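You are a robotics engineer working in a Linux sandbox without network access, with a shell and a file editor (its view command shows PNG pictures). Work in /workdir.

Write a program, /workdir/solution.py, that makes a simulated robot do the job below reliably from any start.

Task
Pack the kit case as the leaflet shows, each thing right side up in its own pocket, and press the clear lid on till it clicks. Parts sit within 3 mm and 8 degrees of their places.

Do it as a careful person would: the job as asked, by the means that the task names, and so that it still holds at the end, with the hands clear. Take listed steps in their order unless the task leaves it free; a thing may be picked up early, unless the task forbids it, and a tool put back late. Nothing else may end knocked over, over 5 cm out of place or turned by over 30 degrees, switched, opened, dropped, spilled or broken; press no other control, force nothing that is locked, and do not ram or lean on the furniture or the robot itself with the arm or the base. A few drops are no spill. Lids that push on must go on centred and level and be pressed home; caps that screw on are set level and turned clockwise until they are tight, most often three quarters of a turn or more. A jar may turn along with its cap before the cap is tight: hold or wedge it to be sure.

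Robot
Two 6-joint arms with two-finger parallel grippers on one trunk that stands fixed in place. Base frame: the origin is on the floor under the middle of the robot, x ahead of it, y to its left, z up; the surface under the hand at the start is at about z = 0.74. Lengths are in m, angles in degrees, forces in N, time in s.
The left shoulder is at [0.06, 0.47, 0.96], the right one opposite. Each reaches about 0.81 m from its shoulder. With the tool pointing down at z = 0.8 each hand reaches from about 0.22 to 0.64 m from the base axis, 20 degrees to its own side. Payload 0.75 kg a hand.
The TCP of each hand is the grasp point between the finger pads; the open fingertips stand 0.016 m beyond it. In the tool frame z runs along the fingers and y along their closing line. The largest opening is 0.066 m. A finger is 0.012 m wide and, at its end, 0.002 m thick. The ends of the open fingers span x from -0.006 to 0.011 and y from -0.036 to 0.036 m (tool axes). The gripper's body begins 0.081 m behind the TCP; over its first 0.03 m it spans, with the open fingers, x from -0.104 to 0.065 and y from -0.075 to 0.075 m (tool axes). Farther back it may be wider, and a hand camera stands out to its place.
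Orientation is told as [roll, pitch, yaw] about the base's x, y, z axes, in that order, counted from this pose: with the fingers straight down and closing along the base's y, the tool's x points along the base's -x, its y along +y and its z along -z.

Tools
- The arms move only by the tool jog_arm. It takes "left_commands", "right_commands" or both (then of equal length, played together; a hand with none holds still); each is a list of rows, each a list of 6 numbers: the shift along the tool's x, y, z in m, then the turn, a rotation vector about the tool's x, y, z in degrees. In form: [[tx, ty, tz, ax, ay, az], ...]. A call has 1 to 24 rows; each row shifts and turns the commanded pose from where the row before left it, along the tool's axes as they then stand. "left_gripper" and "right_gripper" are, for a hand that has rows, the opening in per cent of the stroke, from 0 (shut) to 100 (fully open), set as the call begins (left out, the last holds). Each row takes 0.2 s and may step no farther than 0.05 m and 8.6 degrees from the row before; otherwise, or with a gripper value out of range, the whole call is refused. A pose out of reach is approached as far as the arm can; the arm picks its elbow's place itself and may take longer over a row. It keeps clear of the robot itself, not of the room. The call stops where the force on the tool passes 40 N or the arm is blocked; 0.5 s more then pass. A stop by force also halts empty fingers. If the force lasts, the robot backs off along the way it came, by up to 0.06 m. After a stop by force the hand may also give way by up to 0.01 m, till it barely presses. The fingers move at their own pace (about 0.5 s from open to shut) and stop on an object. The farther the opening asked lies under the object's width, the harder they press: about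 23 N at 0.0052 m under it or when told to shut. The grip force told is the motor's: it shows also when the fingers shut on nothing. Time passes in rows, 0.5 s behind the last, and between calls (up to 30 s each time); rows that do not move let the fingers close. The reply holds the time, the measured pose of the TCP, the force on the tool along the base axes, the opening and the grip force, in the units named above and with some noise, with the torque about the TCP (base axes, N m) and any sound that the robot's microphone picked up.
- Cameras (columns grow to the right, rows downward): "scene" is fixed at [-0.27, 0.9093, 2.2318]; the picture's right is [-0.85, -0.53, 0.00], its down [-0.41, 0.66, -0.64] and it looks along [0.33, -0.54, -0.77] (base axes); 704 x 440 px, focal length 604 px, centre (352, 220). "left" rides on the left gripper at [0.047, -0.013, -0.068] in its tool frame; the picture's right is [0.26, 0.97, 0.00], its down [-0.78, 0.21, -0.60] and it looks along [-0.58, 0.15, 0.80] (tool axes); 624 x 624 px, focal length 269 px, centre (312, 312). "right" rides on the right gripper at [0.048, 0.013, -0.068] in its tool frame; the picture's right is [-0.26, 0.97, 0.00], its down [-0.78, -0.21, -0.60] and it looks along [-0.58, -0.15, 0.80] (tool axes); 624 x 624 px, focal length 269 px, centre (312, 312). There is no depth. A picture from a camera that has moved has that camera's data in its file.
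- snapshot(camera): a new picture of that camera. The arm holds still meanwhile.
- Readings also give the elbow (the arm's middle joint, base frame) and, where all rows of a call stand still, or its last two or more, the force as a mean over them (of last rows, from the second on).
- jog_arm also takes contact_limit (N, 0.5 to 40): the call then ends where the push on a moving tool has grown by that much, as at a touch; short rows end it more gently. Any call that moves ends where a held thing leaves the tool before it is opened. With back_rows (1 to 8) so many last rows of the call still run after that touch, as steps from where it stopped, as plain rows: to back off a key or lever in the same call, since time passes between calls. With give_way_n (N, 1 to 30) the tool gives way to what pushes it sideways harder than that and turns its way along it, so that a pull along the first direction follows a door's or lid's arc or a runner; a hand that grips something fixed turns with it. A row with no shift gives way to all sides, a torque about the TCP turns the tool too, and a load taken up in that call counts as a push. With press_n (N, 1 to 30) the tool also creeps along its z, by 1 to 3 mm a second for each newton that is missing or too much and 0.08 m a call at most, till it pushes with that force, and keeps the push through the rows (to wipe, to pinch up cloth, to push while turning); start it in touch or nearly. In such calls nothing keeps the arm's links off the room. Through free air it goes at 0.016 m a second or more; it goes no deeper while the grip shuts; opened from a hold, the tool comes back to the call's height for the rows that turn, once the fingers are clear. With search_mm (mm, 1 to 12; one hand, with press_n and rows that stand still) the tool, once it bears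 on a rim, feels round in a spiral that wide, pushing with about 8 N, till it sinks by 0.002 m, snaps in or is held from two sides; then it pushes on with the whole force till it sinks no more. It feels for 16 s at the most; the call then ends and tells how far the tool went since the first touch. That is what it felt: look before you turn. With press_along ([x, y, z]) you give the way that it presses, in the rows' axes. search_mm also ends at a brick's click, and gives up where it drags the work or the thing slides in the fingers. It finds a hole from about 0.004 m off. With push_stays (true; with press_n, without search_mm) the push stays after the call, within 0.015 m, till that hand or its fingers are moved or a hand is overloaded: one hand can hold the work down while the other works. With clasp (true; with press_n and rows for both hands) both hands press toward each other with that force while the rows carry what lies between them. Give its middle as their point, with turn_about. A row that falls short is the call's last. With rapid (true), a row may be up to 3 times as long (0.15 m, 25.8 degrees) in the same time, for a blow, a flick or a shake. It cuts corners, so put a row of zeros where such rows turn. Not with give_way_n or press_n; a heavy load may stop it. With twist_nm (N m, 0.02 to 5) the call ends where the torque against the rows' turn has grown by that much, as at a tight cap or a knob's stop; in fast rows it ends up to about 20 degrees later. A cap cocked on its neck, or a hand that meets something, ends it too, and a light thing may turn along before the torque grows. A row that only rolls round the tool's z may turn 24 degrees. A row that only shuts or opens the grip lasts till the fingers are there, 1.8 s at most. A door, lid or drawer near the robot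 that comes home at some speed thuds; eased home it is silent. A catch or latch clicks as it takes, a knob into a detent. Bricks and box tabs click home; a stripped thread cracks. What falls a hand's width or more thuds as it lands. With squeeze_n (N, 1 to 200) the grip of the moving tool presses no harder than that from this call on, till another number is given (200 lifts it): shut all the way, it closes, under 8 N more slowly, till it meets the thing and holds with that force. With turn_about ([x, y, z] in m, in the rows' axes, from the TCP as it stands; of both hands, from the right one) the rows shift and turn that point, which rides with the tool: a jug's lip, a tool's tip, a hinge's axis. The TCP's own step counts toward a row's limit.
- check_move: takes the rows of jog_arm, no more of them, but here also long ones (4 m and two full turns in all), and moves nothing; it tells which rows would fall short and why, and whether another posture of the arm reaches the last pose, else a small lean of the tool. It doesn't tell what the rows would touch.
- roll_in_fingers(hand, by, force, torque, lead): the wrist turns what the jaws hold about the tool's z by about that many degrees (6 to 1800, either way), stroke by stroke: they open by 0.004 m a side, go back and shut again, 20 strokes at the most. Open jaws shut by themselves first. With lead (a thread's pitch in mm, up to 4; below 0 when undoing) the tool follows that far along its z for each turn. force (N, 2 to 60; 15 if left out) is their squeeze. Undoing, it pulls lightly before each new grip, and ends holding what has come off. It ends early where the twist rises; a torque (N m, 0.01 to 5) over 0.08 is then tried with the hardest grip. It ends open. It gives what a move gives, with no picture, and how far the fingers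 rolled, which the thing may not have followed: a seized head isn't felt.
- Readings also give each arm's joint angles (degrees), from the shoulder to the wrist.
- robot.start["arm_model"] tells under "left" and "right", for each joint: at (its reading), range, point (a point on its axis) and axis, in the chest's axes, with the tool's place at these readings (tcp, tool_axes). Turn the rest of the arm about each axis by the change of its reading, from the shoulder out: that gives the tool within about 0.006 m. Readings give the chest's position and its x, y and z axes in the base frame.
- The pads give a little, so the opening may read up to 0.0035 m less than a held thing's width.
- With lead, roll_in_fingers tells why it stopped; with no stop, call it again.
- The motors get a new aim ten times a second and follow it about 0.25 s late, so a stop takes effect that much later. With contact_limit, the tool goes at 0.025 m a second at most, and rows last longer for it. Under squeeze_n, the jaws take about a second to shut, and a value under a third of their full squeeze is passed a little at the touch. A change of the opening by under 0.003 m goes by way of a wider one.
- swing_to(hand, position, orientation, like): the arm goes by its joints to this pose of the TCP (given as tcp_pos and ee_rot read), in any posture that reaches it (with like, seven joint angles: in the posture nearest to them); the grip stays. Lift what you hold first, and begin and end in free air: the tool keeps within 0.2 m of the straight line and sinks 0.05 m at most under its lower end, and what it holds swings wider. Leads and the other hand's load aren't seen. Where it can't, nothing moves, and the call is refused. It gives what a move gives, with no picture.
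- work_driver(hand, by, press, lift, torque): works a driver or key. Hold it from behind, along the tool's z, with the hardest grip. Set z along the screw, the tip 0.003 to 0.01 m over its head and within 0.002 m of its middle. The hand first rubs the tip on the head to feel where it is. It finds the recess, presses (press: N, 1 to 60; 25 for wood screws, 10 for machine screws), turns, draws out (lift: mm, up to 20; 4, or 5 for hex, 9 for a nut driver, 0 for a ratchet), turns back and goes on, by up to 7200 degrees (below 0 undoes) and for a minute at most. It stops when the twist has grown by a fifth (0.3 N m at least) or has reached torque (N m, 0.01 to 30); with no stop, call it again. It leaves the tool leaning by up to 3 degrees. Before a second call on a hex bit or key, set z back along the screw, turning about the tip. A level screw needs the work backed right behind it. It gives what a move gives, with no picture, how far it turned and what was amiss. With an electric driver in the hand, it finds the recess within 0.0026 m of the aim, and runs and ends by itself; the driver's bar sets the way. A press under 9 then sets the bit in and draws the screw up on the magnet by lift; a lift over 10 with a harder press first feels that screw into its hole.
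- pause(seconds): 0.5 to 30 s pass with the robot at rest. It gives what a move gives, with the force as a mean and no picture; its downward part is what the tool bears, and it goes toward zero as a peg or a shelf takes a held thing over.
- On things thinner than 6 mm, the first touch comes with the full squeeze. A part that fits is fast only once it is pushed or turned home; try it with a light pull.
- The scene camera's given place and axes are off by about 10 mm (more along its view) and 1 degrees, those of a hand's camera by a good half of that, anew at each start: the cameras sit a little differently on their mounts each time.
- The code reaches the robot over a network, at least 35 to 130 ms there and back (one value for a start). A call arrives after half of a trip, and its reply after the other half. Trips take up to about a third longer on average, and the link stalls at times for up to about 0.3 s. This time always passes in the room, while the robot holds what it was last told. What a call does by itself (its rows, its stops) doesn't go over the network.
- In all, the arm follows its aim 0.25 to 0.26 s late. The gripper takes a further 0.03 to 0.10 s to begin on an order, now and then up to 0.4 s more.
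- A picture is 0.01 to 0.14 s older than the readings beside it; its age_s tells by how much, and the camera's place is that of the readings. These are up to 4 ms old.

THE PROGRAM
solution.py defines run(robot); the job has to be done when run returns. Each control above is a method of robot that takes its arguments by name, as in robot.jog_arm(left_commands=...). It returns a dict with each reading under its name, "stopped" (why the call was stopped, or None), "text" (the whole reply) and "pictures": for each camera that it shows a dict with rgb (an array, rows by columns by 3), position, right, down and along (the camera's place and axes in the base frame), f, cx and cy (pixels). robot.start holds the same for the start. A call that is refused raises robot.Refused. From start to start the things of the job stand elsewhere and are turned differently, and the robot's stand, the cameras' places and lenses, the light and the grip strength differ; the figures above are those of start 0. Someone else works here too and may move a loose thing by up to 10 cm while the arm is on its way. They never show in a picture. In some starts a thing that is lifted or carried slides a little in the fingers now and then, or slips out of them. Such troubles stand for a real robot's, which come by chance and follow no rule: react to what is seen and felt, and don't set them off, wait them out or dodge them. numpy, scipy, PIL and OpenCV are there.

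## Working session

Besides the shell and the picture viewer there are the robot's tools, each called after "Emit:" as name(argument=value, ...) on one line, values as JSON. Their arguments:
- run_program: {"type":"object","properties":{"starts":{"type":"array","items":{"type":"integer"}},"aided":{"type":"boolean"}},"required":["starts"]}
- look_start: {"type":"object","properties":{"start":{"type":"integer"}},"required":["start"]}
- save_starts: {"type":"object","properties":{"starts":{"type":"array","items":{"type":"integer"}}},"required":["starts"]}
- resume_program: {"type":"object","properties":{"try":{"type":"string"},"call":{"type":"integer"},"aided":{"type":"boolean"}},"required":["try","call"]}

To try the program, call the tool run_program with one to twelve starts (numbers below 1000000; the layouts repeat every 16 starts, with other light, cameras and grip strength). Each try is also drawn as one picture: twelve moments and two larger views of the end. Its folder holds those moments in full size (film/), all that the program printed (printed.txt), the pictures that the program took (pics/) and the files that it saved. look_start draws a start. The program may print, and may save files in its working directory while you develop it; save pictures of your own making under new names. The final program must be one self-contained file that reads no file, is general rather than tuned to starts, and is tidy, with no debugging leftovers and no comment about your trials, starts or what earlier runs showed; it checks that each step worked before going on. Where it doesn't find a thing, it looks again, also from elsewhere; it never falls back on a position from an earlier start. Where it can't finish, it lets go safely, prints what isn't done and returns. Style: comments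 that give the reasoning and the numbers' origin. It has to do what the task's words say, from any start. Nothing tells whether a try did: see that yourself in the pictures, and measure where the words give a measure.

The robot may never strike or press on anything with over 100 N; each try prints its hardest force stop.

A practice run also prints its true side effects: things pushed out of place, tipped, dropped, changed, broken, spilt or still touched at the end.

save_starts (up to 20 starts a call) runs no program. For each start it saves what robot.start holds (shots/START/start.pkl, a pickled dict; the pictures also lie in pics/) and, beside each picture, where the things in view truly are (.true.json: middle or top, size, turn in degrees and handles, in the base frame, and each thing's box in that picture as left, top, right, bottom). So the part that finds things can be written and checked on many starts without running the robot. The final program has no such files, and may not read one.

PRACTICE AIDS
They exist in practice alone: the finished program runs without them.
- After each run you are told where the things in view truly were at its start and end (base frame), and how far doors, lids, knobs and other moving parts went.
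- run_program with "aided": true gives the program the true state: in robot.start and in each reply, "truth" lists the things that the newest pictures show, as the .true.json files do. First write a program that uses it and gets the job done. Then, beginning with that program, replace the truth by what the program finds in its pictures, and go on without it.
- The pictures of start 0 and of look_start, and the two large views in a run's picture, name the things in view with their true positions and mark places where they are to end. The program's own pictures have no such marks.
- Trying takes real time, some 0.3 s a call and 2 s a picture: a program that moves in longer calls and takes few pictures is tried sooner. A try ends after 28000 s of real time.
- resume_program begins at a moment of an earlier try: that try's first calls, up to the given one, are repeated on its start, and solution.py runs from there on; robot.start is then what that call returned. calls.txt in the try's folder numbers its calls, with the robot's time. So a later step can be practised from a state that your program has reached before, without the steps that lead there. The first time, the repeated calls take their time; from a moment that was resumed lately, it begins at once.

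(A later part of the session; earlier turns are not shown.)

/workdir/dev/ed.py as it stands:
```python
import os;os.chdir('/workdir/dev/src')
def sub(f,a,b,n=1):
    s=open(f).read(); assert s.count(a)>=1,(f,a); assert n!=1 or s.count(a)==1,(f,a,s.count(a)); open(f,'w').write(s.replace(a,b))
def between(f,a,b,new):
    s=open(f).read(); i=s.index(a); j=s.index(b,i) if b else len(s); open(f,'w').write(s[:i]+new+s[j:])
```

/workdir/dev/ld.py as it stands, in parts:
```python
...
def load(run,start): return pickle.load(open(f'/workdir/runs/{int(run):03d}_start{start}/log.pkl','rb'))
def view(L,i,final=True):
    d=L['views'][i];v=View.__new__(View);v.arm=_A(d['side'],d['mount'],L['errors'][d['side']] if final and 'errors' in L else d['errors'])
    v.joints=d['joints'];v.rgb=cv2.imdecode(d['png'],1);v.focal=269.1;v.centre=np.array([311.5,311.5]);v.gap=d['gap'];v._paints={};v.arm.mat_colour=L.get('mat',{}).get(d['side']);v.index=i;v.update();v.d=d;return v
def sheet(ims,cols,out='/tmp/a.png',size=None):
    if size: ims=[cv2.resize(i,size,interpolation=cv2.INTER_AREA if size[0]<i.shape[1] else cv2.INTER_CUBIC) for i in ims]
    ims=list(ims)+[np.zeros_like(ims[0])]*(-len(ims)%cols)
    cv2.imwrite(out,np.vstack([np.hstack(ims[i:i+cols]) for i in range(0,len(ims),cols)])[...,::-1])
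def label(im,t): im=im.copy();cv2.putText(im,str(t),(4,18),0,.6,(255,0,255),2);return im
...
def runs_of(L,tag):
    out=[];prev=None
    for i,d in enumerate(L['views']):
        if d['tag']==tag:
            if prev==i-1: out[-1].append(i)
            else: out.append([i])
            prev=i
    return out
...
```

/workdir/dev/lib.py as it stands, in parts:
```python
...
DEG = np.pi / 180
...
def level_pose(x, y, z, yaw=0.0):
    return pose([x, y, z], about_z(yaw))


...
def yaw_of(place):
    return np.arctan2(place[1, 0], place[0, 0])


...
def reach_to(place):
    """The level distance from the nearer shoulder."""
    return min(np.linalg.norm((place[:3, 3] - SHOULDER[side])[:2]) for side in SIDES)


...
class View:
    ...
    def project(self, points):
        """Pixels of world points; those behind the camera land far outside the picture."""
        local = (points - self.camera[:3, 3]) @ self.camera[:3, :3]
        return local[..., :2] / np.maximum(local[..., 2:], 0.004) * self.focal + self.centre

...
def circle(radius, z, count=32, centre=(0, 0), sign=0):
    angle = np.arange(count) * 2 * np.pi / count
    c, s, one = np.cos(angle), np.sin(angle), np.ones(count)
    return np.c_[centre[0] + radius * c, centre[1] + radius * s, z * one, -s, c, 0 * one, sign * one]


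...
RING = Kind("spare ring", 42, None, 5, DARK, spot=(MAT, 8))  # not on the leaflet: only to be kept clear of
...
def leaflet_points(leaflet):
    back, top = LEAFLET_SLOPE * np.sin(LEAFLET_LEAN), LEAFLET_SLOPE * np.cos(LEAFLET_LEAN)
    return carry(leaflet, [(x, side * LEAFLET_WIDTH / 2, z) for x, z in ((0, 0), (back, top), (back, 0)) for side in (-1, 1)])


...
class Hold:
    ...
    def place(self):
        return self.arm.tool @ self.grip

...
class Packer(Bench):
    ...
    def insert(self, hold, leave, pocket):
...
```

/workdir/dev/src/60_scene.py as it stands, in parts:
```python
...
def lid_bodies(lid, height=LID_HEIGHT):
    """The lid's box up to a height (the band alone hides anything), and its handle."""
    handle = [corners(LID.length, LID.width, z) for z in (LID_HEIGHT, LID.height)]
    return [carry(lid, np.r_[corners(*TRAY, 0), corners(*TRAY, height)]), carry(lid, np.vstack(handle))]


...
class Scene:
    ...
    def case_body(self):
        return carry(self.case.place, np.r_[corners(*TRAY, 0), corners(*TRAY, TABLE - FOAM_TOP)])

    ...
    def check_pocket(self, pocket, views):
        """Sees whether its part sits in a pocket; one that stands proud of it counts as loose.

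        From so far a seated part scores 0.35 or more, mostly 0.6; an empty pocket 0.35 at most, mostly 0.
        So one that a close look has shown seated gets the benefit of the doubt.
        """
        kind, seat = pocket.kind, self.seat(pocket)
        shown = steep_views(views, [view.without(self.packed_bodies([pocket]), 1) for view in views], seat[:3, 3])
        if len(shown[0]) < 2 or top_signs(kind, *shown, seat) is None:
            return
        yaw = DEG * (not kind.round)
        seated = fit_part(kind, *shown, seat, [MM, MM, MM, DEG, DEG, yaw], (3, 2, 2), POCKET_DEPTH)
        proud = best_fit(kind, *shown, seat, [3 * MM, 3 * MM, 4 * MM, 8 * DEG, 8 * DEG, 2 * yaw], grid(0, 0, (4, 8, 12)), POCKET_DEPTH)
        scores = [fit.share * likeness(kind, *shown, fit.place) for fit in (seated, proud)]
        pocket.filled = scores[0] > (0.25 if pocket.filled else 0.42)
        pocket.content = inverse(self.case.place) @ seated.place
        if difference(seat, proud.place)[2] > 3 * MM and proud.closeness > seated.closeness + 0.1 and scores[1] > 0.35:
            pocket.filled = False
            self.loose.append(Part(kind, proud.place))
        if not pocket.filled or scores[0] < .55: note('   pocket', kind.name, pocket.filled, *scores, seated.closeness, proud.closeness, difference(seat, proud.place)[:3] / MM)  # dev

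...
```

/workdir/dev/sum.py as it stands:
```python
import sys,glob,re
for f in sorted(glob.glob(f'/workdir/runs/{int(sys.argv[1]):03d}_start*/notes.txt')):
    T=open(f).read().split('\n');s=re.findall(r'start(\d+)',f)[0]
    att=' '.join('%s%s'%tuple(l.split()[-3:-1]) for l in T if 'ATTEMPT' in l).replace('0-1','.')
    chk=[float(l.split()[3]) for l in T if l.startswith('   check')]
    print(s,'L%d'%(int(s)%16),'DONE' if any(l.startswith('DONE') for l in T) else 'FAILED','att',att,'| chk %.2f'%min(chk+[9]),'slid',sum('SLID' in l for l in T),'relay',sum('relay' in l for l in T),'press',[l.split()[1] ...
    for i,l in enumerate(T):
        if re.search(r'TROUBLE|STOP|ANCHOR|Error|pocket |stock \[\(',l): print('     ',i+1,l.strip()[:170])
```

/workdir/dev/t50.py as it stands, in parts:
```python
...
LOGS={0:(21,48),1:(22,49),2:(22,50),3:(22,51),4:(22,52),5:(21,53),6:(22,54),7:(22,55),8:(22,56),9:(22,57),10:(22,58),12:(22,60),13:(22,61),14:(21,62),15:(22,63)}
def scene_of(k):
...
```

Emit:
run_program(starts=[76,77,78,79], aided=true)

```text
start 76: the program ran to its end; ended at 1511 s after 906 calls; force stops 0; side effects: none; picture: runs/030_start76/film.png
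truly, at the start (base frame, m): kit case middle [0.41, -0.114, 0.751], turned -90.0 degrees; red switch box middle [0.339, -0.306, 0.751], turned -87.0 degrees; brown switch box middle [0.566, -0.195, 0.751], turned -165.0 degrees; blue switch box middle [0.334, -0.426, 0.751], turned 87.0 degrees; white controller pack middle [0.28, -0.249, 0.751], turned -71.0 degrees; white controller pack middle [0.27, -0.409, 0.751], turned -179.0 degrees; purple ball middle [0.33, 0.24, 0.757], turned 88.0 degrees; black ball seat middle [0.334, 0.324, 0.751], turned 37.0 degrees; cable tin middle [0.643, 0.226, 0.752], turned 24.0 degrees; tenting leg middle [0.338, 0.054, 0.757], turned 34.0 degrees; tenting leg middle [0.226, 0.25, 0.757], turned -22.0 degrees; tenting leg middle [0.449, 0.137, 0.757], turned 169.0 degrees; tenting leg middle [0.259, 0.068, 0.757], turned -176.0 degrees; brass knob middle [0.46, 0.379, 0.751], turned -134.0 degrees; brass knob middle [0.603, -0.037, 0.751], turned 178.0 degrees; screw vial middle [0.4, 0.221, 0.76], turned -156.0 degrees
truly, at the end (base frame, m): kit case middle [0.413, -0.114, 0.751], turned -90.0 degrees; red switch box middle [0.472, -0.03, 0.761], turned -91.0 degrees; brown switch box middle [0.472, -0.114, 0.761], turned -90.0 degrees; blue switch box middle [0.473, -0.2, 0.761], turned 90.0 degrees; white controller pack middle [0.412, -0.176, 0.761], turned -90.0 degrees; white controller pack middle [0.413, -0.219, 0.761], turned -90.0 degrees; black ball seat middle [0.413, -0.063, 0.761], turned -52.0 degrees; cable tin middle [0.413, -0.121, 0.762], turned -15.0 degrees; tenting leg middle [0.353, -0.091, 0.767], turned 58.0 degrees; tenting leg middle [0.353, -0.063, 0.767], turned -135.0 degrees; brass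 knob middle [0.353, -0.122, 0.761], turned -162.0 degrees; brass knob middle [0.353, -0.153, 0.761], turned -112.0 degrees; screw vial middle [0.353, -0.185, 0.77], turned -100.0 degrees; lube pot middle [0.353, -0.221, 0.764], turned 161.0 degrees; clear lid middle [0.413, -0.114, 0.787], turned 90.0 degrees; green plug middle [0.318, -0.599, 0.746], turned -2.0 degrees

start 77: the program ran to its end; ended at 1336 s after 823 calls; force stops 0; side effects: none; picture: runs/030_start77/film.png
truly, at the start (base frame, m): kit case middle [0.468, -0.12, 0.751], turned -90.0 degrees; red switch box middle [0.388, -0.305, 0.751], turned 88.0 degrees; brown switch box middle [0.309, -0.56, 0.751], turned -112.0 degrees; blue switch box middle [0.618, -0.189, 0.751], turned -65.0 degrees; white controller pack middle [0.367, -0.457, 0.751], turned 96.0 degrees; white controller pack middle [0.384, -0.525, 0.751], turned 110.0 degrees; purple ball middle [0.71, 0.279, 0.757], turned 137.0 degrees; black ball seat middle [0.454, 0.239, 0.751], turned -178.0 degrees; cable tin middle [0.332, 0.13, 0.752], turned 67.0 degrees; tenting leg middle [0.383, 0.046, 0.757], turned 49.0 degrees; tenting leg middle [0.624, 0.113, 0.757], turned 148.0 degrees; tenting leg middle [0.32, 0.247, 0.757], turned -128.0 degrees; tenting leg middle [0.602, 0.056, 0.757], turned 162.0 degrees; brass knob middle [0.522, 0.077, 0.751], turned -15.0 degrees; brass knob middle [0.627, -0.021, 0.751], turned 114.0 degrees; screw vial middle [0.292, 0.033, 0.76], turned 67.0 degrees
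truly, at the end (base frame, m): kit case middle [0.47, -0.118, 0.751], turned -90.0 degrees; red switch box middle [0.529, -0.033, 0.761], turned -90.0 degrees; brown switch box middle [0.53, -0.119, 0.761], turned -90.0 degrees; blue switch box middle [0.53, -0.203, 0.761], turned -90.0 degrees; white controller pack middle [0.469, -0.181, 0.761], turned 90.0 degrees; white controller pack middle [0.469, -0.222, 0.761], turned 90.0 degrees; purple ball middle [0.469, -0.018, 0.767], turned 96.0 degrees; black ball seat middle [0.469, -0.066, 0.761], turned 112.0 degrees; cable tin middle [0.469, -0.125, 0.762], turned 37.0 degrees; tenting leg middle [0.409, -0.011, 0.767], turned 51.0 degrees; tenting leg middle [0.41, -0.066, 0.767], turned 90.0 degrees; tenting leg middle [0.409, -0.039, 0.767], turned -178.0 degrees; tenting leg middle [0.41, -0.094, 0.767], turned 113.0 degrees; brass knob middle [0.41, -0.158, 0.761], turned 117.0 degrees; brass knob middle [0.409, -0.125, 0.761], turned -172.0 degrees; screw vial middle [0.41, -0.19, 0.77], turned 118.0 degrees

start 78: the program ran to its end; ended at 1512 s after 876 calls; force stops 0; side effects: none; picture: runs/030_start78/film.png
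truly, at the start (base frame, m): kit case middle [0.468, -0.02, 0.751], turned -90.0 degrees; red switch box middle [0.41, -0.245, 0.751], turned 93.0 degrees; brown switch box middle [0.4, -0.372, 0.751], turned -65.0 degrees; blue switch box middle [0.339, -0.206, 0.751], turned 7.0 degrees; white controller pack middle [0.292, -0.305, 0.751], turned 25.0 degrees; white controller pack middle [0.311, -0.468, 0.751], turned -22.0 degrees; purple ball middle [0.64, 0.057, 0.757], turned 5.0 degrees; black ball seat middle [0.378, 0.166, 0.751], turned 173.0 degrees; cable tin middle [0.641, 0.365, 0.752], turned -145.0 degrees; tenting leg middle [0.643, 0.286, 0.757], turned 111.0 degrees; tenting leg middle [0.369, 0.232, 0.757], turned -61.0 degrees; tenting leg middle [0.637, -0.012, 0.757], turned 42.0 degrees; tenting leg middle [0.464, 0.398, 0.757], turned 81.0 degrees; brass knob middle [0.445, 0.344, 0.751], turned -120.0 degrees; brass knob middle [0.39, 0.278, 0.751], turned -24.0 degrees; screw vial middle [0.32, -0.035, 0.76], turned 126.0 degrees
truly, at the end (base frame, m): kit case middle [0.468, -0.02, 0.751], turned -90.0 degrees; red switch box middle [0.528, 0.065, 0.761], turned 90.0 degrees; brown switch box middle [0.528, -0.019, 0.761], turned -90.0 degrees; blue switch box middle [0.528, -0.105, 0.761], turned 90.0 degrees; white controller pack middle [0.467, -0.123, 0.761], turned 90.0 degrees; white controller pack middle [0.468, -0.082, 0.761], turned -90.0 degrees; purple ball middle [0.467, 0.081, 0.767], turned -54.0 degrees; black ball seat middle [0.468, 0.032, 0.761], turned 163.0 degrees; cable tin middle [0.467, -0.026, 0.762], turned 174.0 degrees; tenting leg middle [0.643, 0.286, 0.757], turned 111.0 degrees; tenting leg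 middle [0.369, 0.232, 0.757], turned -61.0 degrees; tenting leg middle [0.637, -0.012, 0.757], turned 42.0 degrees; tenting leg middle [0.464, 0.398, 0.757], turned 81.0 degrees; brass knob middle [0.408, -0.027, 0.761], turned 156.0 degrees; brass knob middle [0.327, 0.48, 0.744], turned 90.0 degrees; screw vial middle [0.407, -0.091, 0.77], turned 176.0 degrees
exception the cable tin is not as it was

start 79: the program ran to its end; ended at 1030 s after 667 calls; force stops 0; side effects: none; picture: runs/030_start79/film.png
truly, at the start (base frame, m): kit case middle [0.41, -0.099, 0.751], turned -93.0 degrees; red switch box middle [0.333, -0.408, 0.751], turned -96.0 degrees; brown switch box middle [0.323, -0.555, 0.751], turned 49.0 degrees; blue switch box middle [0.369, -0.306, 0.751], turned 137.0 degrees; white controller pack middle [0.27, -0.371, 0.751], turned -62.0 degrees; white controller pack middle [0.25, -0.469, 0.751], turned 25.0 degrees; purple ball middle [0.276, 0.01, 0.757], turned -79.0 degrees; black ball seat middle [0.502, 0.236, 0.751], turned -159.0 degrees; cable tin middle [0.559, -0.131, 0.752], turned -150.0 degrees; tenting leg middle [0.263, -0.104, 0.757], turned -20.0 degrees; tenting leg middle [0.44, 0.33, 0.757], turned 74.0 degrees; tenting leg middle [0.535, 0.04, 0.757], turned 46.0 degrees; tenting leg middle [0.292, 0.079, 0.757], turned -75.0 degrees; brass knob middle [0.274, 0.181, 0.751], turned 161.0 degrees; brass knob middle [0.388, 0.141, 0.751], turned -164.0 degrees; screw vial middle [0.339, 0.277, 0.76], turned 0.0 degrees
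truly, at the end (base frame, m): kit case middle [0.411, -0.097, 0.751], turned -92.0 degrees; red switch box middle [0.474, -0.014, 0.761], turned -92.0 degrees; brown switch box middle [0.472, -0.099, 0.761], turned 88.0 degrees; blue switch box middle [0.468, -0.184, 0.761], turned -92.0 degrees; white controller pack middle [0.409, -0.16, 0.761], turned -92.0 degrees; white controller pack middle [0.407, -0.201, 0.761], turned 87.0 degrees; purple ball middle [0.416, 0.005, 0.767], turned -51.0 degrees; black ball seat middle [0.413, -0.044, 0.761], turned 169.0 degrees; cable tin middle [0.412, -0.103, 0.762], turned -133.0 degrees; tenting leg middle [0.354, -0.043, 0.767], turned 28.0 degrees; tenting leg middle [0.355, 0.013, 0.767], turned 37.0 degrees; tenting leg middle [0.352, -0.07, 0.767], turned -26.0 degrees; tenting leg middle [0.354, -0.015, 0.767], turned -76.0 degrees; brass knob middle [0.349, -0.133, 0.761], turned -115.0 degrees; brass knob middle [0.352, -0.102, 0.761], turned -152.0 degrees; screw vial middle [0.348, -0.165, 0.77], turned 48.0 degrees
```

```bash
cd /workdir && python dev/sum.py 30 | grep -v 'pocket ' | cut -c1-150; for s in 76 77 78 79; do echo == $s; grep -E 'DROP|fallen' runs/030_start$s/notes.txt | cut -c1-200; done; grep -h eased runs/030*/notes.txt | head -20
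```

```text
76 L12 DONE att 00 00 01 01 00 00 00 01 00 00 00 00 00 00 00 01 00 | chk 0.80 slid 0 relay 5 press ['8']
      226 TROUBLE dropped on purpose
      229 stock [('knob', 1)]
      276 TROUBLE dropped on purpose
      279 stock [('knob', 1)]
      413 TROUBLE dropped on purpose
      415 stock [('lid', 1)]
      422 STOP stopped in row 12 (right hand): the held thing left the tool; the commanded pose is now the measured one d in row 12 (right hand): the 
      423 STOP stopped in row 12 (right hand): the held thing left the tool; the commanded pose is now the measured one time: 1297.0
      433 TROUBLE the right arm stopped in row 12 (right hand): the held thing left the tool; the commanded pose is now the measured one
      435 stock [('lid', 1)]
      437 TROUBLE no lid is in sight
      439 stock [('lid', 1)]
77 L13 DONE att 01 01 00 00 00 00 01 00 01 01 00 00 00 00 02 02 01 | chk 0.82 slid 2 relay 7 press ['8', '13']
      238 TROUBLE dropped on purpose
      241 stock [('knob', 1)]
      290 TROUBLE dropped on purpose
      292 stock [('knob', 1)]
      427 TROUBLE dropped on purpose
      429 stock [('lid', 1)]
78 L14 FAILED att 01 00 00 00 00 00 00 00 00 00 00 | chk 0.42 slid 0 relay 3 press []
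      16 TROUBLE the red switch box is not as it was
      142 TROUBLE the ball does not seem to sit in its pocket
      240 TROUBLE dropped on purpose
      243 stock [('knob', 1)]
      282 TROUBLE dropped on purpose
      285 stock [('knob', 1)]
      287 TROUBLE no knob is in sight
      290 stock [('knob', 1)]
      293 TROUBLE no knob is in sight
      296 stock [('knob', 1)]
      299 TROUBLE no knob is in sight
      302 stock [('knob', 1)]
      304 TROUBLE no knob is in sight
      307 stock [('knob', 1)]
      310 TROUBLE no knob is in sight
      314 stock [('knob', 1)]
      319 TROUBLE the cable tin is not as it was
79 L15 DONE att 00 01 00 01 01 00 00 00 01 00 00 00 00 01 00 01 00 | chk 0.80 slid 0 relay 2 press ['8', '13']
      231 TROUBLE dropped on purpose
      261 TROUBLE dropped on purpose
      264 stock [('knob', 1)]
      376 TROUBLE dropped on purpose
      378 stock [('lid', 1)]
== 76
DROP knob [388.4 190.2 812.6] 33.74
   fallen knob [134, 135, 136, 137] [376.0 164.0 750.0] [375.9 164.4 751.2] lean 89.75 close 0.67 top [1.0 0.1 1.0] merit 0.67 other 0.59
DROP knob [494.3 -78.2 831.4] 40.36
   fallen knob [188, 189, 190, 191] [574.0 -300.0 750.0] [574.1 -301.5 749.8] lean 90.15 close 0.66 top [1.0 0.2 1.0] merit 0.66 other 0.58
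DROP lid [447.0 -233.2 839.2] 0.60
   fallen lid [289, 290, 291, 292] [452.4 -233.3 825.0] [457.4 -230.8 813.0 459.9 -230.8 813.0 454.9 -228.3 813.0] [449.9 -222.2 756.9] lean 11.01 yaw 46.44 1070 0.86
   fallen lid [312, 313, 314, 315] [429.2 -135.8 825.0] [464.2 -83.3 813.0 471.7 -80.8 817.0 469.2 -78.3 817.0] [453.9 -100.1 763.4] lean 28.28 yaw 133.80 292 0.24
   fallen lid [332, 333, 334, 335] [442.1 -147.2 825.0] [434.6 -207.2 821.0 467.1 -152.2 813.0 429.6 -207.2 817.0] [430.2 -200.5 762.5] lean 8.67 yaw 50.39 932 0.75
== 77
DROP knob [390.5 -100.7 822.3] 28.17
   fallen knob [138, 139, 140, 141] [342.0 -102.0 758.0] [342.3 -102.2 751.3] lean 179.59 close 0.74 top [] merit 0.63 other 0.38
DROP knob [518.5 85.9 805.9] 22.70
   fallen knob [192, 193, 194, 195] [520.0 100.0 750.0] [519.0 101.1 751.7] lean 90.13 close 0.57 top [0.7 0.1 1.0] merit 0.57 other 0.44
DROP lid [524.1 -203.2 843.0] 0.34
   fallen lid [292, 293, 294, 295] [527.3 -203.6 825.0] [552.3 -188.6 817.0 552.3 -188.6 817.0 547.3 -188.6 813.0] [541.2 -181.9 759.1] lean 12.23 yaw 57.06 990 0.86
== 78
DROP knob [481.7 243.3 814.5] 33.76
   fallen knob [170, 171, 172, 173] [482.0 244.0 750.0] [483.2 246.7 754.4] lean 45.48 close 0.74 top [1.0 0.0 1.0] merit 0.74 other 0.62
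DROP knob [450.5 98.4 837.8] 32.34
   fallen knob [221, 222, 223, 224] [530.0 -10.0 774.0] [525.1 -17.7 765.5] lean 95.05 close 0.41 top [] merit 0.31 other 0.28
   fallen knob [241, 242, 243, 244] [530.0 -8.0 766.0] [525.5 -16.9 765.6] lean 91.68 close 0.38 top [0.1 0.1 0.3] merit 0.32 other 0.29
   fallen knob [245, 246, 247, 248] [406.0 -128.0 750.0] [401.7 -126.8 767.3] lean 148.74 close 0.34 top [] merit 0.29 other 0.22
   fallen knob [269, 270, 271, 272] [528.0 -10.0 774.0] [525.2 -17.6 765.1] lean 90.96 close 0.42 top [] merit 0.36 other 0.26
   fallen knob [277, 278, 279, 280] [522.0 76.0 774.0] [525.8 65.4 762.6] lean 64.45 close 0.32 top [0.1 0.0 0.0] merit 0.19 other 0.04
   fallen knob [297, 298, 299, 300] [530.0 -8.0 766.0] [525.1 -17.6 766.0] lean 87.58 close 0.40 top [0.2 0.0 0.2] merit 0.31 other 0.30
   fallen knob [317, 318, 319, 320] [528.0 -10.0 774.0] [524.8 -17.0 765.8] lean 93.75 close 0.34 top [] merit 0.29 other 0.26
   fallen knob [325, 326, 327, 328] [530.0 -10.0 766.0] [529.0 -21.3 761.3] lean 23.54 close 0.34 top [0.2 0.1 0.4] merit 0.29 other 0.29
   fallen knob [345, 346, 347, 348] [528.0 -10.0 774.0] [527.1 -15.7 766.0] lean 20.49 close 0.33 top [0.2 0.1 0.3] merit 0.28 other 0.27
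   fallen knob [349, 350, 351, 352] [406.0 -128.0 750.0] [403.5 -127.3 763.4] lean 148.76 close 0.32 top [] merit 0.27 other 0.24
== 79
DROP knob [390.7 142.4 810.6] 32.99
DROP knob [360.2 -54.1 828.1] 24.80
   fallen knob [161, 162, 163, 164] [368.0 -54.0 766.0] [367.6 -54.8 773.3] lean 0.25 close 0.74 top [1.0 0.0 1.0] merit 0.74 other 0.61
DROP lid [421.9 -191.9 844.1] 0.39
   fallen lid [236, 237, 238, 239] [405.3 -190.4 825.0] [417.8 -200.4 821.0 417.8 -202.9 817.0 415.3 -200.4 817.0] [414.8 -193.9 761.5] lean 8.24 yaw 55.33 1039 0.81
   eased 2.01 [-0.6 -0.0 -9.3]
   eased 0.60 [1.0 0.0 -7.5]
   eased 2.19 [0.8 -0.5 -8.5]
   eased 0.67 [-0.9 0.6 -6.8]
   eased 0.69 [0.1 -0.4 -8.9]
   eased 0.78 [-0.3 0.5 -4.7]
   eased 0.62 [0.6 -0.1 -8.4]
   eased 2.14 [-0.2 -1.1 -14.0]
   eased 1.43 [0.3 -0.8 -9.7]
   eased 1.60 [-0.1 0.3 -6.4]
   eased 1.70 [0.3 -0.6 -6.0]
   eased 0.56 [1.0 -1.0 -9.8]
   eased 2.18 [-0.5 -0.2 -9.9]
   eased 1.34 [-0.3 -1.1 -7.9]
   eased 0.72 [1.2 -1.0 -9.3]
   eased 1.32 [0.2 0.4 -8.0]
   eased 1.98 [-0.0 -0.5 -7.8]
   eased 1.37 [0.8 0.7 -8.7]
   eased 0.99 [-1.4 0.2 -9.4]
   eased 1.93 [0.4 0.5 -8.7]
```

```bash
cd /workdir && python - <<'EOF'
import re,glob,numpy as np
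R=[]
for f in sorted(glob.glob('/workdir/runs/030_start*/notes.txt')):
    T=open(f).read().split('\n')
    for i,l in enumerate(T):
        if l.startswith('   eased'):
            a=np.array(re.findall(r'\[(.*)\]',T[i-1])[0].split(),float);b=np.array(re.findall(r'\[(.*)\]',l)[0].split(),float)
            R.append(np.r_[float(l.split()[1]),b-a,a[2],np.hypot(*map(float,re.findall(r'\[(\S+) (\S+)',T[i+2])[0]))])
R=np.array(R);np.set_printoptions(precision=1,suppress=True,linewidth=200);print(R[np.argsort(R[:,0])].T)
EOF
sed -n 122,146p runs/030_start78/notes.txt | cut -c1-170; sed -n 416,423p runs/030_start76/notes.txt | cut -c1-200; cd dev; python - <<'EOF'
from ld import *
L=load(30,78);idx=runs_of(L,'survey')[-1];P=level_pose(.327,.48,.733);ims=[]
for i in idx:
    v=view(L,i);u=v.project(P[:3,3])
    if (u>0).all() and (u<624).all():
        im=v.rgb.copy();cv2.circle(im,tuple(u.astype(int).tolist()),30,(255,0,255),1);ims.append(label(im,i))
print(len(ims));sheet(ims[:3],3,size=(500,500))
EOF
```

```text
[[  0.6   0.6   0.6   0.6   0.6   0.7   0.7   0.7   0.8   0.9   0.9   1.    1.    1.2   1.2   1.3   1.3   1.3   1.3   1.3   1.4   1.4   1.4   1.4   1.5   1.6   1.6   1.7   1.9   2.    2.    2.1
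    2.1   2.2   2.2   2.8]
 [  0.7   0.4   0.3   1.5   0.3   0.    1.6   0.5   0.8   0.    1.    0.7  -0.5   1.1   1.3  -0.1   1.2   0.9   0.7   0.2   1.8   1.8   1.3   1.1  -0.1  -0.7  -0.8   0.1   0.5  -0.1   0.1  -0.2
    0.4   0.3   1.1  -0.4]
 [ -0.5   0.5   0.    1.7  -0.4   0.7  -0.9  -0.3  -0.1  -0.1  -0.5   1.3  -0.2  -0.5  -0.1  -0.2  -0.3  -0.4   0.1   0.    0.3   0.   -1.7  -0.9   0.3   0.8   0.3  -1.6   0.   -0.5  -0.5   0.
   -0.4  -0.3   0.5   0.1]
 [  0.8  -0.9   0.3   1.1   0.3   0.4   1.8   1.4   2.3   1.    1.3   2.5   1.6   4.    2.4   3.3   2.    0.2   0.5   0.6   2.7   2.    2.7   1.7   0.6   1.9   5.4   1.4   0.8   0.5  -0.2   2.8
   -1.9   0.2   0.4   0.7]
 [-10.6  -6.6  -8.7  -7.8 -10.6  -7.2 -10.7 -10.7  -7.   -7.4  -9.6  -6.8 -11.   -7.9  -8.2  -8.3 -11.3  -8.4  -8.5  -8.5 -11.4 -11.4  -8.9 -11.4  -7.2  -8.3  -7.7  -7.4  -9.5  -8.3  -9.1  -8.3
  -12.1 -10.1  -8.9 -12.8]
 [  0.5   0.1   0.3   0.2   0.1   0.2   1.4   0.2   0.1   1.    0.4   0.1   0.1   0.6   0.3   0.5   0.1   0.2   0.2   0.3   0.1   0.4   0.1   0.4   0.2   0.4   0.1   0.2   0.2   0.4   0.1   0.1
    0.4   0.4   0.8   0.6]]
   sight 96 62 0.66 [-0.3 0.5 0.8] [0.0 -0.0 -0.0]
   sight 97 99 0.70 [-0.0 0.0 0.0] [-0.0 -0.0 -0.0]
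   off [0.0 -0.2 0.7] held 98 31 0.76 [-0.8 0.5 0.2] [-0.0 0.0 -0.0] gap 32.30
   move 4.70 False J [-31.9 48.9 78.7 -48.8 49.7 100.5]
   hand 99 31 0.61 [-0.1 0.3 0.1 -0.0] | 0.64 [0.2 -0.0 -0.6 1.0] gap 32.30
   case 99 132 0.61 [0.1 0.7 0.3] [0.2 -0.3 0.5]
   hand 100 31 0.59 [-0.1 0.2 0.0 -0.0] | 0.64 [0.1 -0.0 -0.3 0.7] gap 32.30
   case 100 253 0.60 [-0.1 -0.2 0.1] [-0.2 -0.2 -0.3]
   line [-0.7 -3.0 0.0] 4.35
   line [-0.7 -0.8 0.0] 5.24
   line [0.6 1.5 0.0] 5.77
   sink [0.0 -0.9 -2.7] [8.2, -4.2, -2.3] inside 6.00
   bear 0 [-0.2 -0.6 -7.1] [-2.3, 0.9, 4.6]
   hand 101 17 0.78 [0.0 0.2 0.2 0.0] | 0.72 [-0.3 -0.0 0.4 -1.3] gap 32.30
   ATTEMPT ball 0 0 7.42
   deep [0.6 -1.0 -7.4] 7.56
   eased 0.86 [0.6 -1.1 -6.4]
   spare 14.00
   case 102 204 0.59 [0.7 -0.7 -0.6] [-0.1 -0.4 0.3]
   check 102 33 0.42 0.31 [-2.1 0.8 -0.1] [-0.0 -0.1 0.0]
TROUBLE the ball does not seem to sit in its pocket 
find_case 1371 0.82
   stock []
controller pack right tilt 0 lean 0 cost 1.35  [304.9 -468.9] t 470.20
   sight 119 93 0.84 [-0.1 0.0 -0.7] [-0.0 -0.0 -0.0]
   fallen lid [289, 290, 291, 292] [452.4 -233.3 825.0] [457.4 -230.8 813.0 459.9 -230.8 813.0 454.9 -228.3 813.0] [449.9 -222.2 756.9] lean 11.01 yaw 46.44 1070 0.86
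lid right tilt 0 lean 11 cost 0.41  [449.9 -222.2] t 1267.40
   sight 293 230 0.92 [0.0 0.2 0.3] [-0.1 -0.1 -0.0]
   sight 294 397 0.89 [-0.0 0.0 -0.0] [-0.0 -0.0 0.0]
   off [0.9 0.7 -0.1] held 295 151 0.75 [0.2 1.1 -0.1] [0.1 0.0 0.0] gap 15.60
   move 0.28 False J [45.5 39.5 76.9 -1.4 64.8 -46.0]
   STOP stopped in row 12 (right hand): the held thing left the tool; the commanded pose is now the measured one d in row 12 (right hand): the held thing left the tool; the commanded pose is now the m
STOP stopped in row 12 (right hand): the held thing left the tool; the commanded pose is now the measured one time: 1297.0
5
```

View /tmp/a.png

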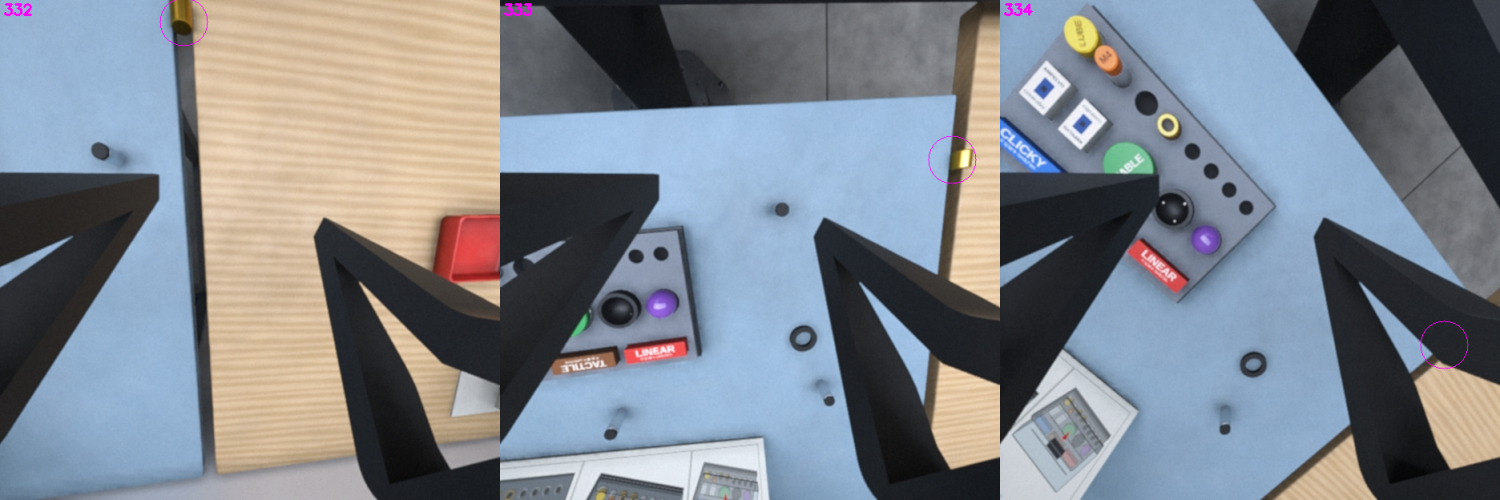

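```bash
cd /workdir && sed -n 311,320p runs/030_start78/notes.txt | cut -c1-170; echo; cat runs/028*/notes.txt runs/029*/notes.txt runs/030*/notes.txt | grep '   pocket' | awk '{ $1=""; print }' | grep -v 'knob False 0.0\|knob False -0.0' | sort | cut -c1-90 | head -90; cat runs/028*/notes.txt runs/029*/notes.txt runs/030*/notes.txt | grep -c '^find_case [0-9]'
```

```text
find_case 713 0.75
   pocket cable tin False 0.57 0.67 0.47 0.61 [-3.1 -0.8 5.3]
   pocket knob False 0.00 0.00 0.41 0.39 [-0.9 -0.2 0.1]
   stock [('knob', 1)]
   fallen knob [345, 346, 347, 348] [528.0 -10.0 774.0] [527.1 -15.7 766.0] lean 20.49 close 0.33 top [0.2 0.1 0.3] merit 0.28 other 0.27
   fallen knob [349, 350, 351, 352] [406.0 -128.0 750.0] [403.5 -127.3 763.4] lean 148.76 close 0.32 top [] merit 0.27 other 0.24
cable tin right tilt -17 lean 7 cost 1.00  [464.4 -24.6] t 1506.00
   sight 353 40 0.49 [0.2 3.3 3.0] [2.6 0.2 0.0]
TROUBLE the cable tin is not as it was 
Traceback (most recent call last):

 ball True 0.52 0.61 0.43 0.46 [0.3 0.3 -0.8]
 ball True 0.54 0.73 0.46 0.63 [1.0 -0.1 0.5]
 ball seat True 0.49 0.49 0.77 0.77 [-0.9 0.6 0.2]
 ball seat True 0.51 0.51 0.63 0.63 [-0.4 -0.5 0.2]
 ball seat True 0.53 0.53 0.65 0.65 [0.4 -0.4 -0.0]
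 ball seat True 0.54 0.54 0.68 0.71 [1.1 -1.0 1.6]
 ball seat True 0.55 0.55 0.79 0.80 [-1.0 0.3 0.0]
 brown switch box True 0.40 0.43 0.46 0.58 [0.5 -0.6 0.4]
 brown switch box True 0.47 0.62 0.48 0.60 [0.1 -3.1 -1.3]
 brown switch box True 0.49 0.60 0.44 0.58 [1.1 -2.1 -1.6]
 cable tin False 0.57 0.67 0.47 0.61 [-3.1 -0.8 5.3]
 controller pack False 0.00 0.00 0.13 0.17 [4.0 -0.4 3.0]
 controller pack False 0.00 0.00 0.17 0.28 [-3.9 1.9 2.3]
 controller pack False 0.02 0.01 0.31 0.31 [-0.5 4.7 3.4]
 controller pack False 0.02 0.77 0.27 0.70 [-0.0 0.8 4.1]
 controller pack False 0.02 0.95 0.30 0.81 [0.0 1.2 4.5]
 controller pack False 0.05 0.02 0.23 0.41 [0.2 -7.7 8.8]
 red switch box True 0.40 0.46 0.49 0.59 [1.2 -0.7 2.2]
 tenting leg False -0.00 -0.04 0.17 0.15 [0.9 -0.4 6.8]
 tenting leg False 0.18 0.18 0.33 0.34 [0.5 0.3 1.8]
 tenting leg True 0.37 0.42 0.84 0.90 [1.7 1.0 4.1]
 tenting leg True 0.47 0.49 0.75 0.79 [1.8 -0.4 0.7]
 tenting leg True 0.49 0.51 0.73 0.79 [2.3 1.5 -0.2]
 tenting leg True 0.50 0.55 0.63 0.75 [-0.8 5.4 1.2]
 tenting leg True 0.53 0.52 0.83 0.82 [0.9 -0.1 0.5]
 tenting leg True 0.54 0.62 0.75 0.84 [1.6 1.9 0.5]
 tenting leg True 0.55 0.60 0.74 0.83 [2.0 -1.9 0.7]
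73
```

```bash
cd /workdir/dev && python - <<'EOF'
import sys;sys.path.insert(0,'/workdir/dev')
from ed import *
sub('60_scene.py',"proud.closeness > seated.closeness + 0.1 and scores[1] > 0.35:","proud.closeness > seated.closeness + 0.1 and scores[1] > max(0.35, scores[0] + 0.15):")
EOF
sh mk.sh dev/rec.py dev/e8.py; cat > t53.py <<'EOF'
from t50 import *
def poly(P): return cv2.convexHull((P[:,:2]*1e3).astype(np.float32))
def gap(a,b): return min(min(-cv2.pointPolygonTest(y,tuple(map(float,p[0])),True) for p in x) for x,y in((a,b),(b,a)))
def shapes(sc): return poly(sc.case_body()),poly(lid_bodies(sc.lid.place)[0]),poly(leaflet_points(sc.leaflet))
if __name__=='__main__':
  for k in LOGS:
    sc,arms=scene_of(k);ps=[poly(p.points) for p in sc.loose];S=shapes(sc)
    pp=sorted(gap(a,b) for a,b in combinations(ps,2))[:3]
    print(k,'pp',np.round(pp),'case/lid/leaf',[round(min(gap(a,s) for a in ps)) for s in S],'reach',np.round(sorted(reach_to(p.place) for p in sc.loose if p.kind is not RING)[-2:],2),'lid',sc.lid.place[:2,3].round(2),round(yaw_of(sc.lid.place)/DEG),'case',sc.case.place[:2,3].round(2),'leaf',sc.leaflet[:2,3].round(2),round(yaw_of(sc.leaflet)/DEG),round(gap(S[0],S[2])),round(gap(S[0],S[1])),round(gap(S[2],S[1])))
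EOF
python t53.py
```

```text
0 pp [29. 31. 35.] case/lid/leaf [22, 50, 45] reach [0.66 0.68] lid [ 0.51 -0.42] 169 case [ 0.42 -0.07] leaf [ 0.63 -0.05] -2 117 105 92
1 pp [34. 35. 41.] case/lid/leaf [22, 103, 45] reach [0.55 0.64] lid [ 0.62 -0.31] 171 case [0.41 0.03] leaf [0.63 0.07] 2 119 98 89
2 pp [20. 25. 43.] case/lid/leaf [33, 24, 109] reach [0.62 0.64] lid [ 0.58 -0.38] 90 case [ 0.48 -0.06] leaf [ 0.71 -0.11] 8 86 94 67
3 pp [21. 25. 31.] case/lid/leaf [39, 36, 35] reach [0.7  0.73] lid [ 0.62 -0.37] 92 case [ 0.49 -0.12] leaf [ 0.75 -0.02] 0 119 29 44
4 pp [32. 36. 37.] case/lid/leaf [56, 45, 60] reach [0.64 0.7 ] lid [ 0.62 -0.45] 152 case [ 0.46 -0.08] leaf [ 0.64 -0.08] 2 30 131 72
5 pp [19. 27. 29.] case/lid/leaf [42, 34, 84] reach [0.66 0.69] lid [ 0.6  -0.49] 95 case [ 0.51 -0.2 ] leaf [ 0.69 -0.1 ] -6 21 66 51
6 pp [29. 31. 32.] case/lid/leaf [34, 31, 83] reach [0.67 0.71] lid [ 0.61 -0.43] 96 case [ 0.47 -0.07] leaf [ 0.7  -0.04] 0 134 101 45
7 pp [30. 36. 40.] case/lid/leaf [31, 29, 41] reach [0.61 0.61] lid [ 0.57 -0.46] 88 case [ 0.42 -0.07] leaf [ 0.67 -0.01] 0 111 164 111
8 pp [31. 34. 37.] case/lid/leaf [20, 38, 30] reach [0.7 0.7] lid [ 0.59 -0.36] 171 case [ 0.48 -0.04] leaf [ 0.66 -0.01] -2 84 83 69
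9 pp [27. 29. 39.] case/lid/leaf [41, 55, 59] reach [0.62 0.65] lid [ 0.6  -0.37] 101 case [0.41 0.04] leaf [0.64 0.04] 6 109 149 56
10 pp [24. 25. 33.] case/lid/leaf [40, 20, 50] reach [0.57 0.65] lid [ 0.53 -0.41] 90 case [ 0.41 -0.12] leaf [ 0.66 -0.07] 0 162 24 41
12 pp [28. 40. 46.] case/lid/leaf [21, 73, 45] reach [0.64 0.7 ] lid [ 0.57 -0.41] 2 case [ 0.42 -0.11] leaf [ 0.66 -0.05] -4 144 82 66
13 pp [30. 39. 46.] case/lid/leaf [15, 41, 43] reach [0.68 0.73] lid [ 0.58 -0.48] 0 case [ 0.47 -0.11] leaf [0.7  0.01] -4 124 139 194
14 pp [23. 32. 37.] case/lid/leaf [31, 29, 50] reach [0.71 0.73] lid [ 0.55 -0.36] 96 case [ 0.47 -0.02] leaf [ 0.7  -0.03] -6 130 62 54
15 pp [31. 32. 33.] case/lid/leaf [24, 28, 52] reach [0.61 0.64] lid [ 0.56 -0.43] 113 case [ 0.41 -0.1 ] leaf [ 0.64 -0.03] 0 132 73 64
```

```bash
cd /workdir && cat dev/final.sh && cat dev/mk.sh && wc -l dev/src/* && ls
```

```text
cd /workdir; cat dev/src/*.py | grep -v '# dev$' > solution.py; python -m py_compile solution.py; wc -l solution.py
cd /workdir; cat dev/src/*.py > dev/lib.py; cat dev/lib.py "$@" > solution.py; python -m py_compile solution.py
   202 dev/src/10_base.py
   173 dev/src/20_arm.py
   183 dev/src/30_view.py
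   167 dev/src/40_case.py
   274 dev/src/50_parts.py
   114 dev/src/55_fallen.py
   233 dev/src/60_scene.py
   255 dev/src/70_plan.py
   218 dev/src/80_robot.py
   448 dev/src/90_job.py
  2267 total
__pycache__
dev
pics
runs
shots
solution.py
start0
```

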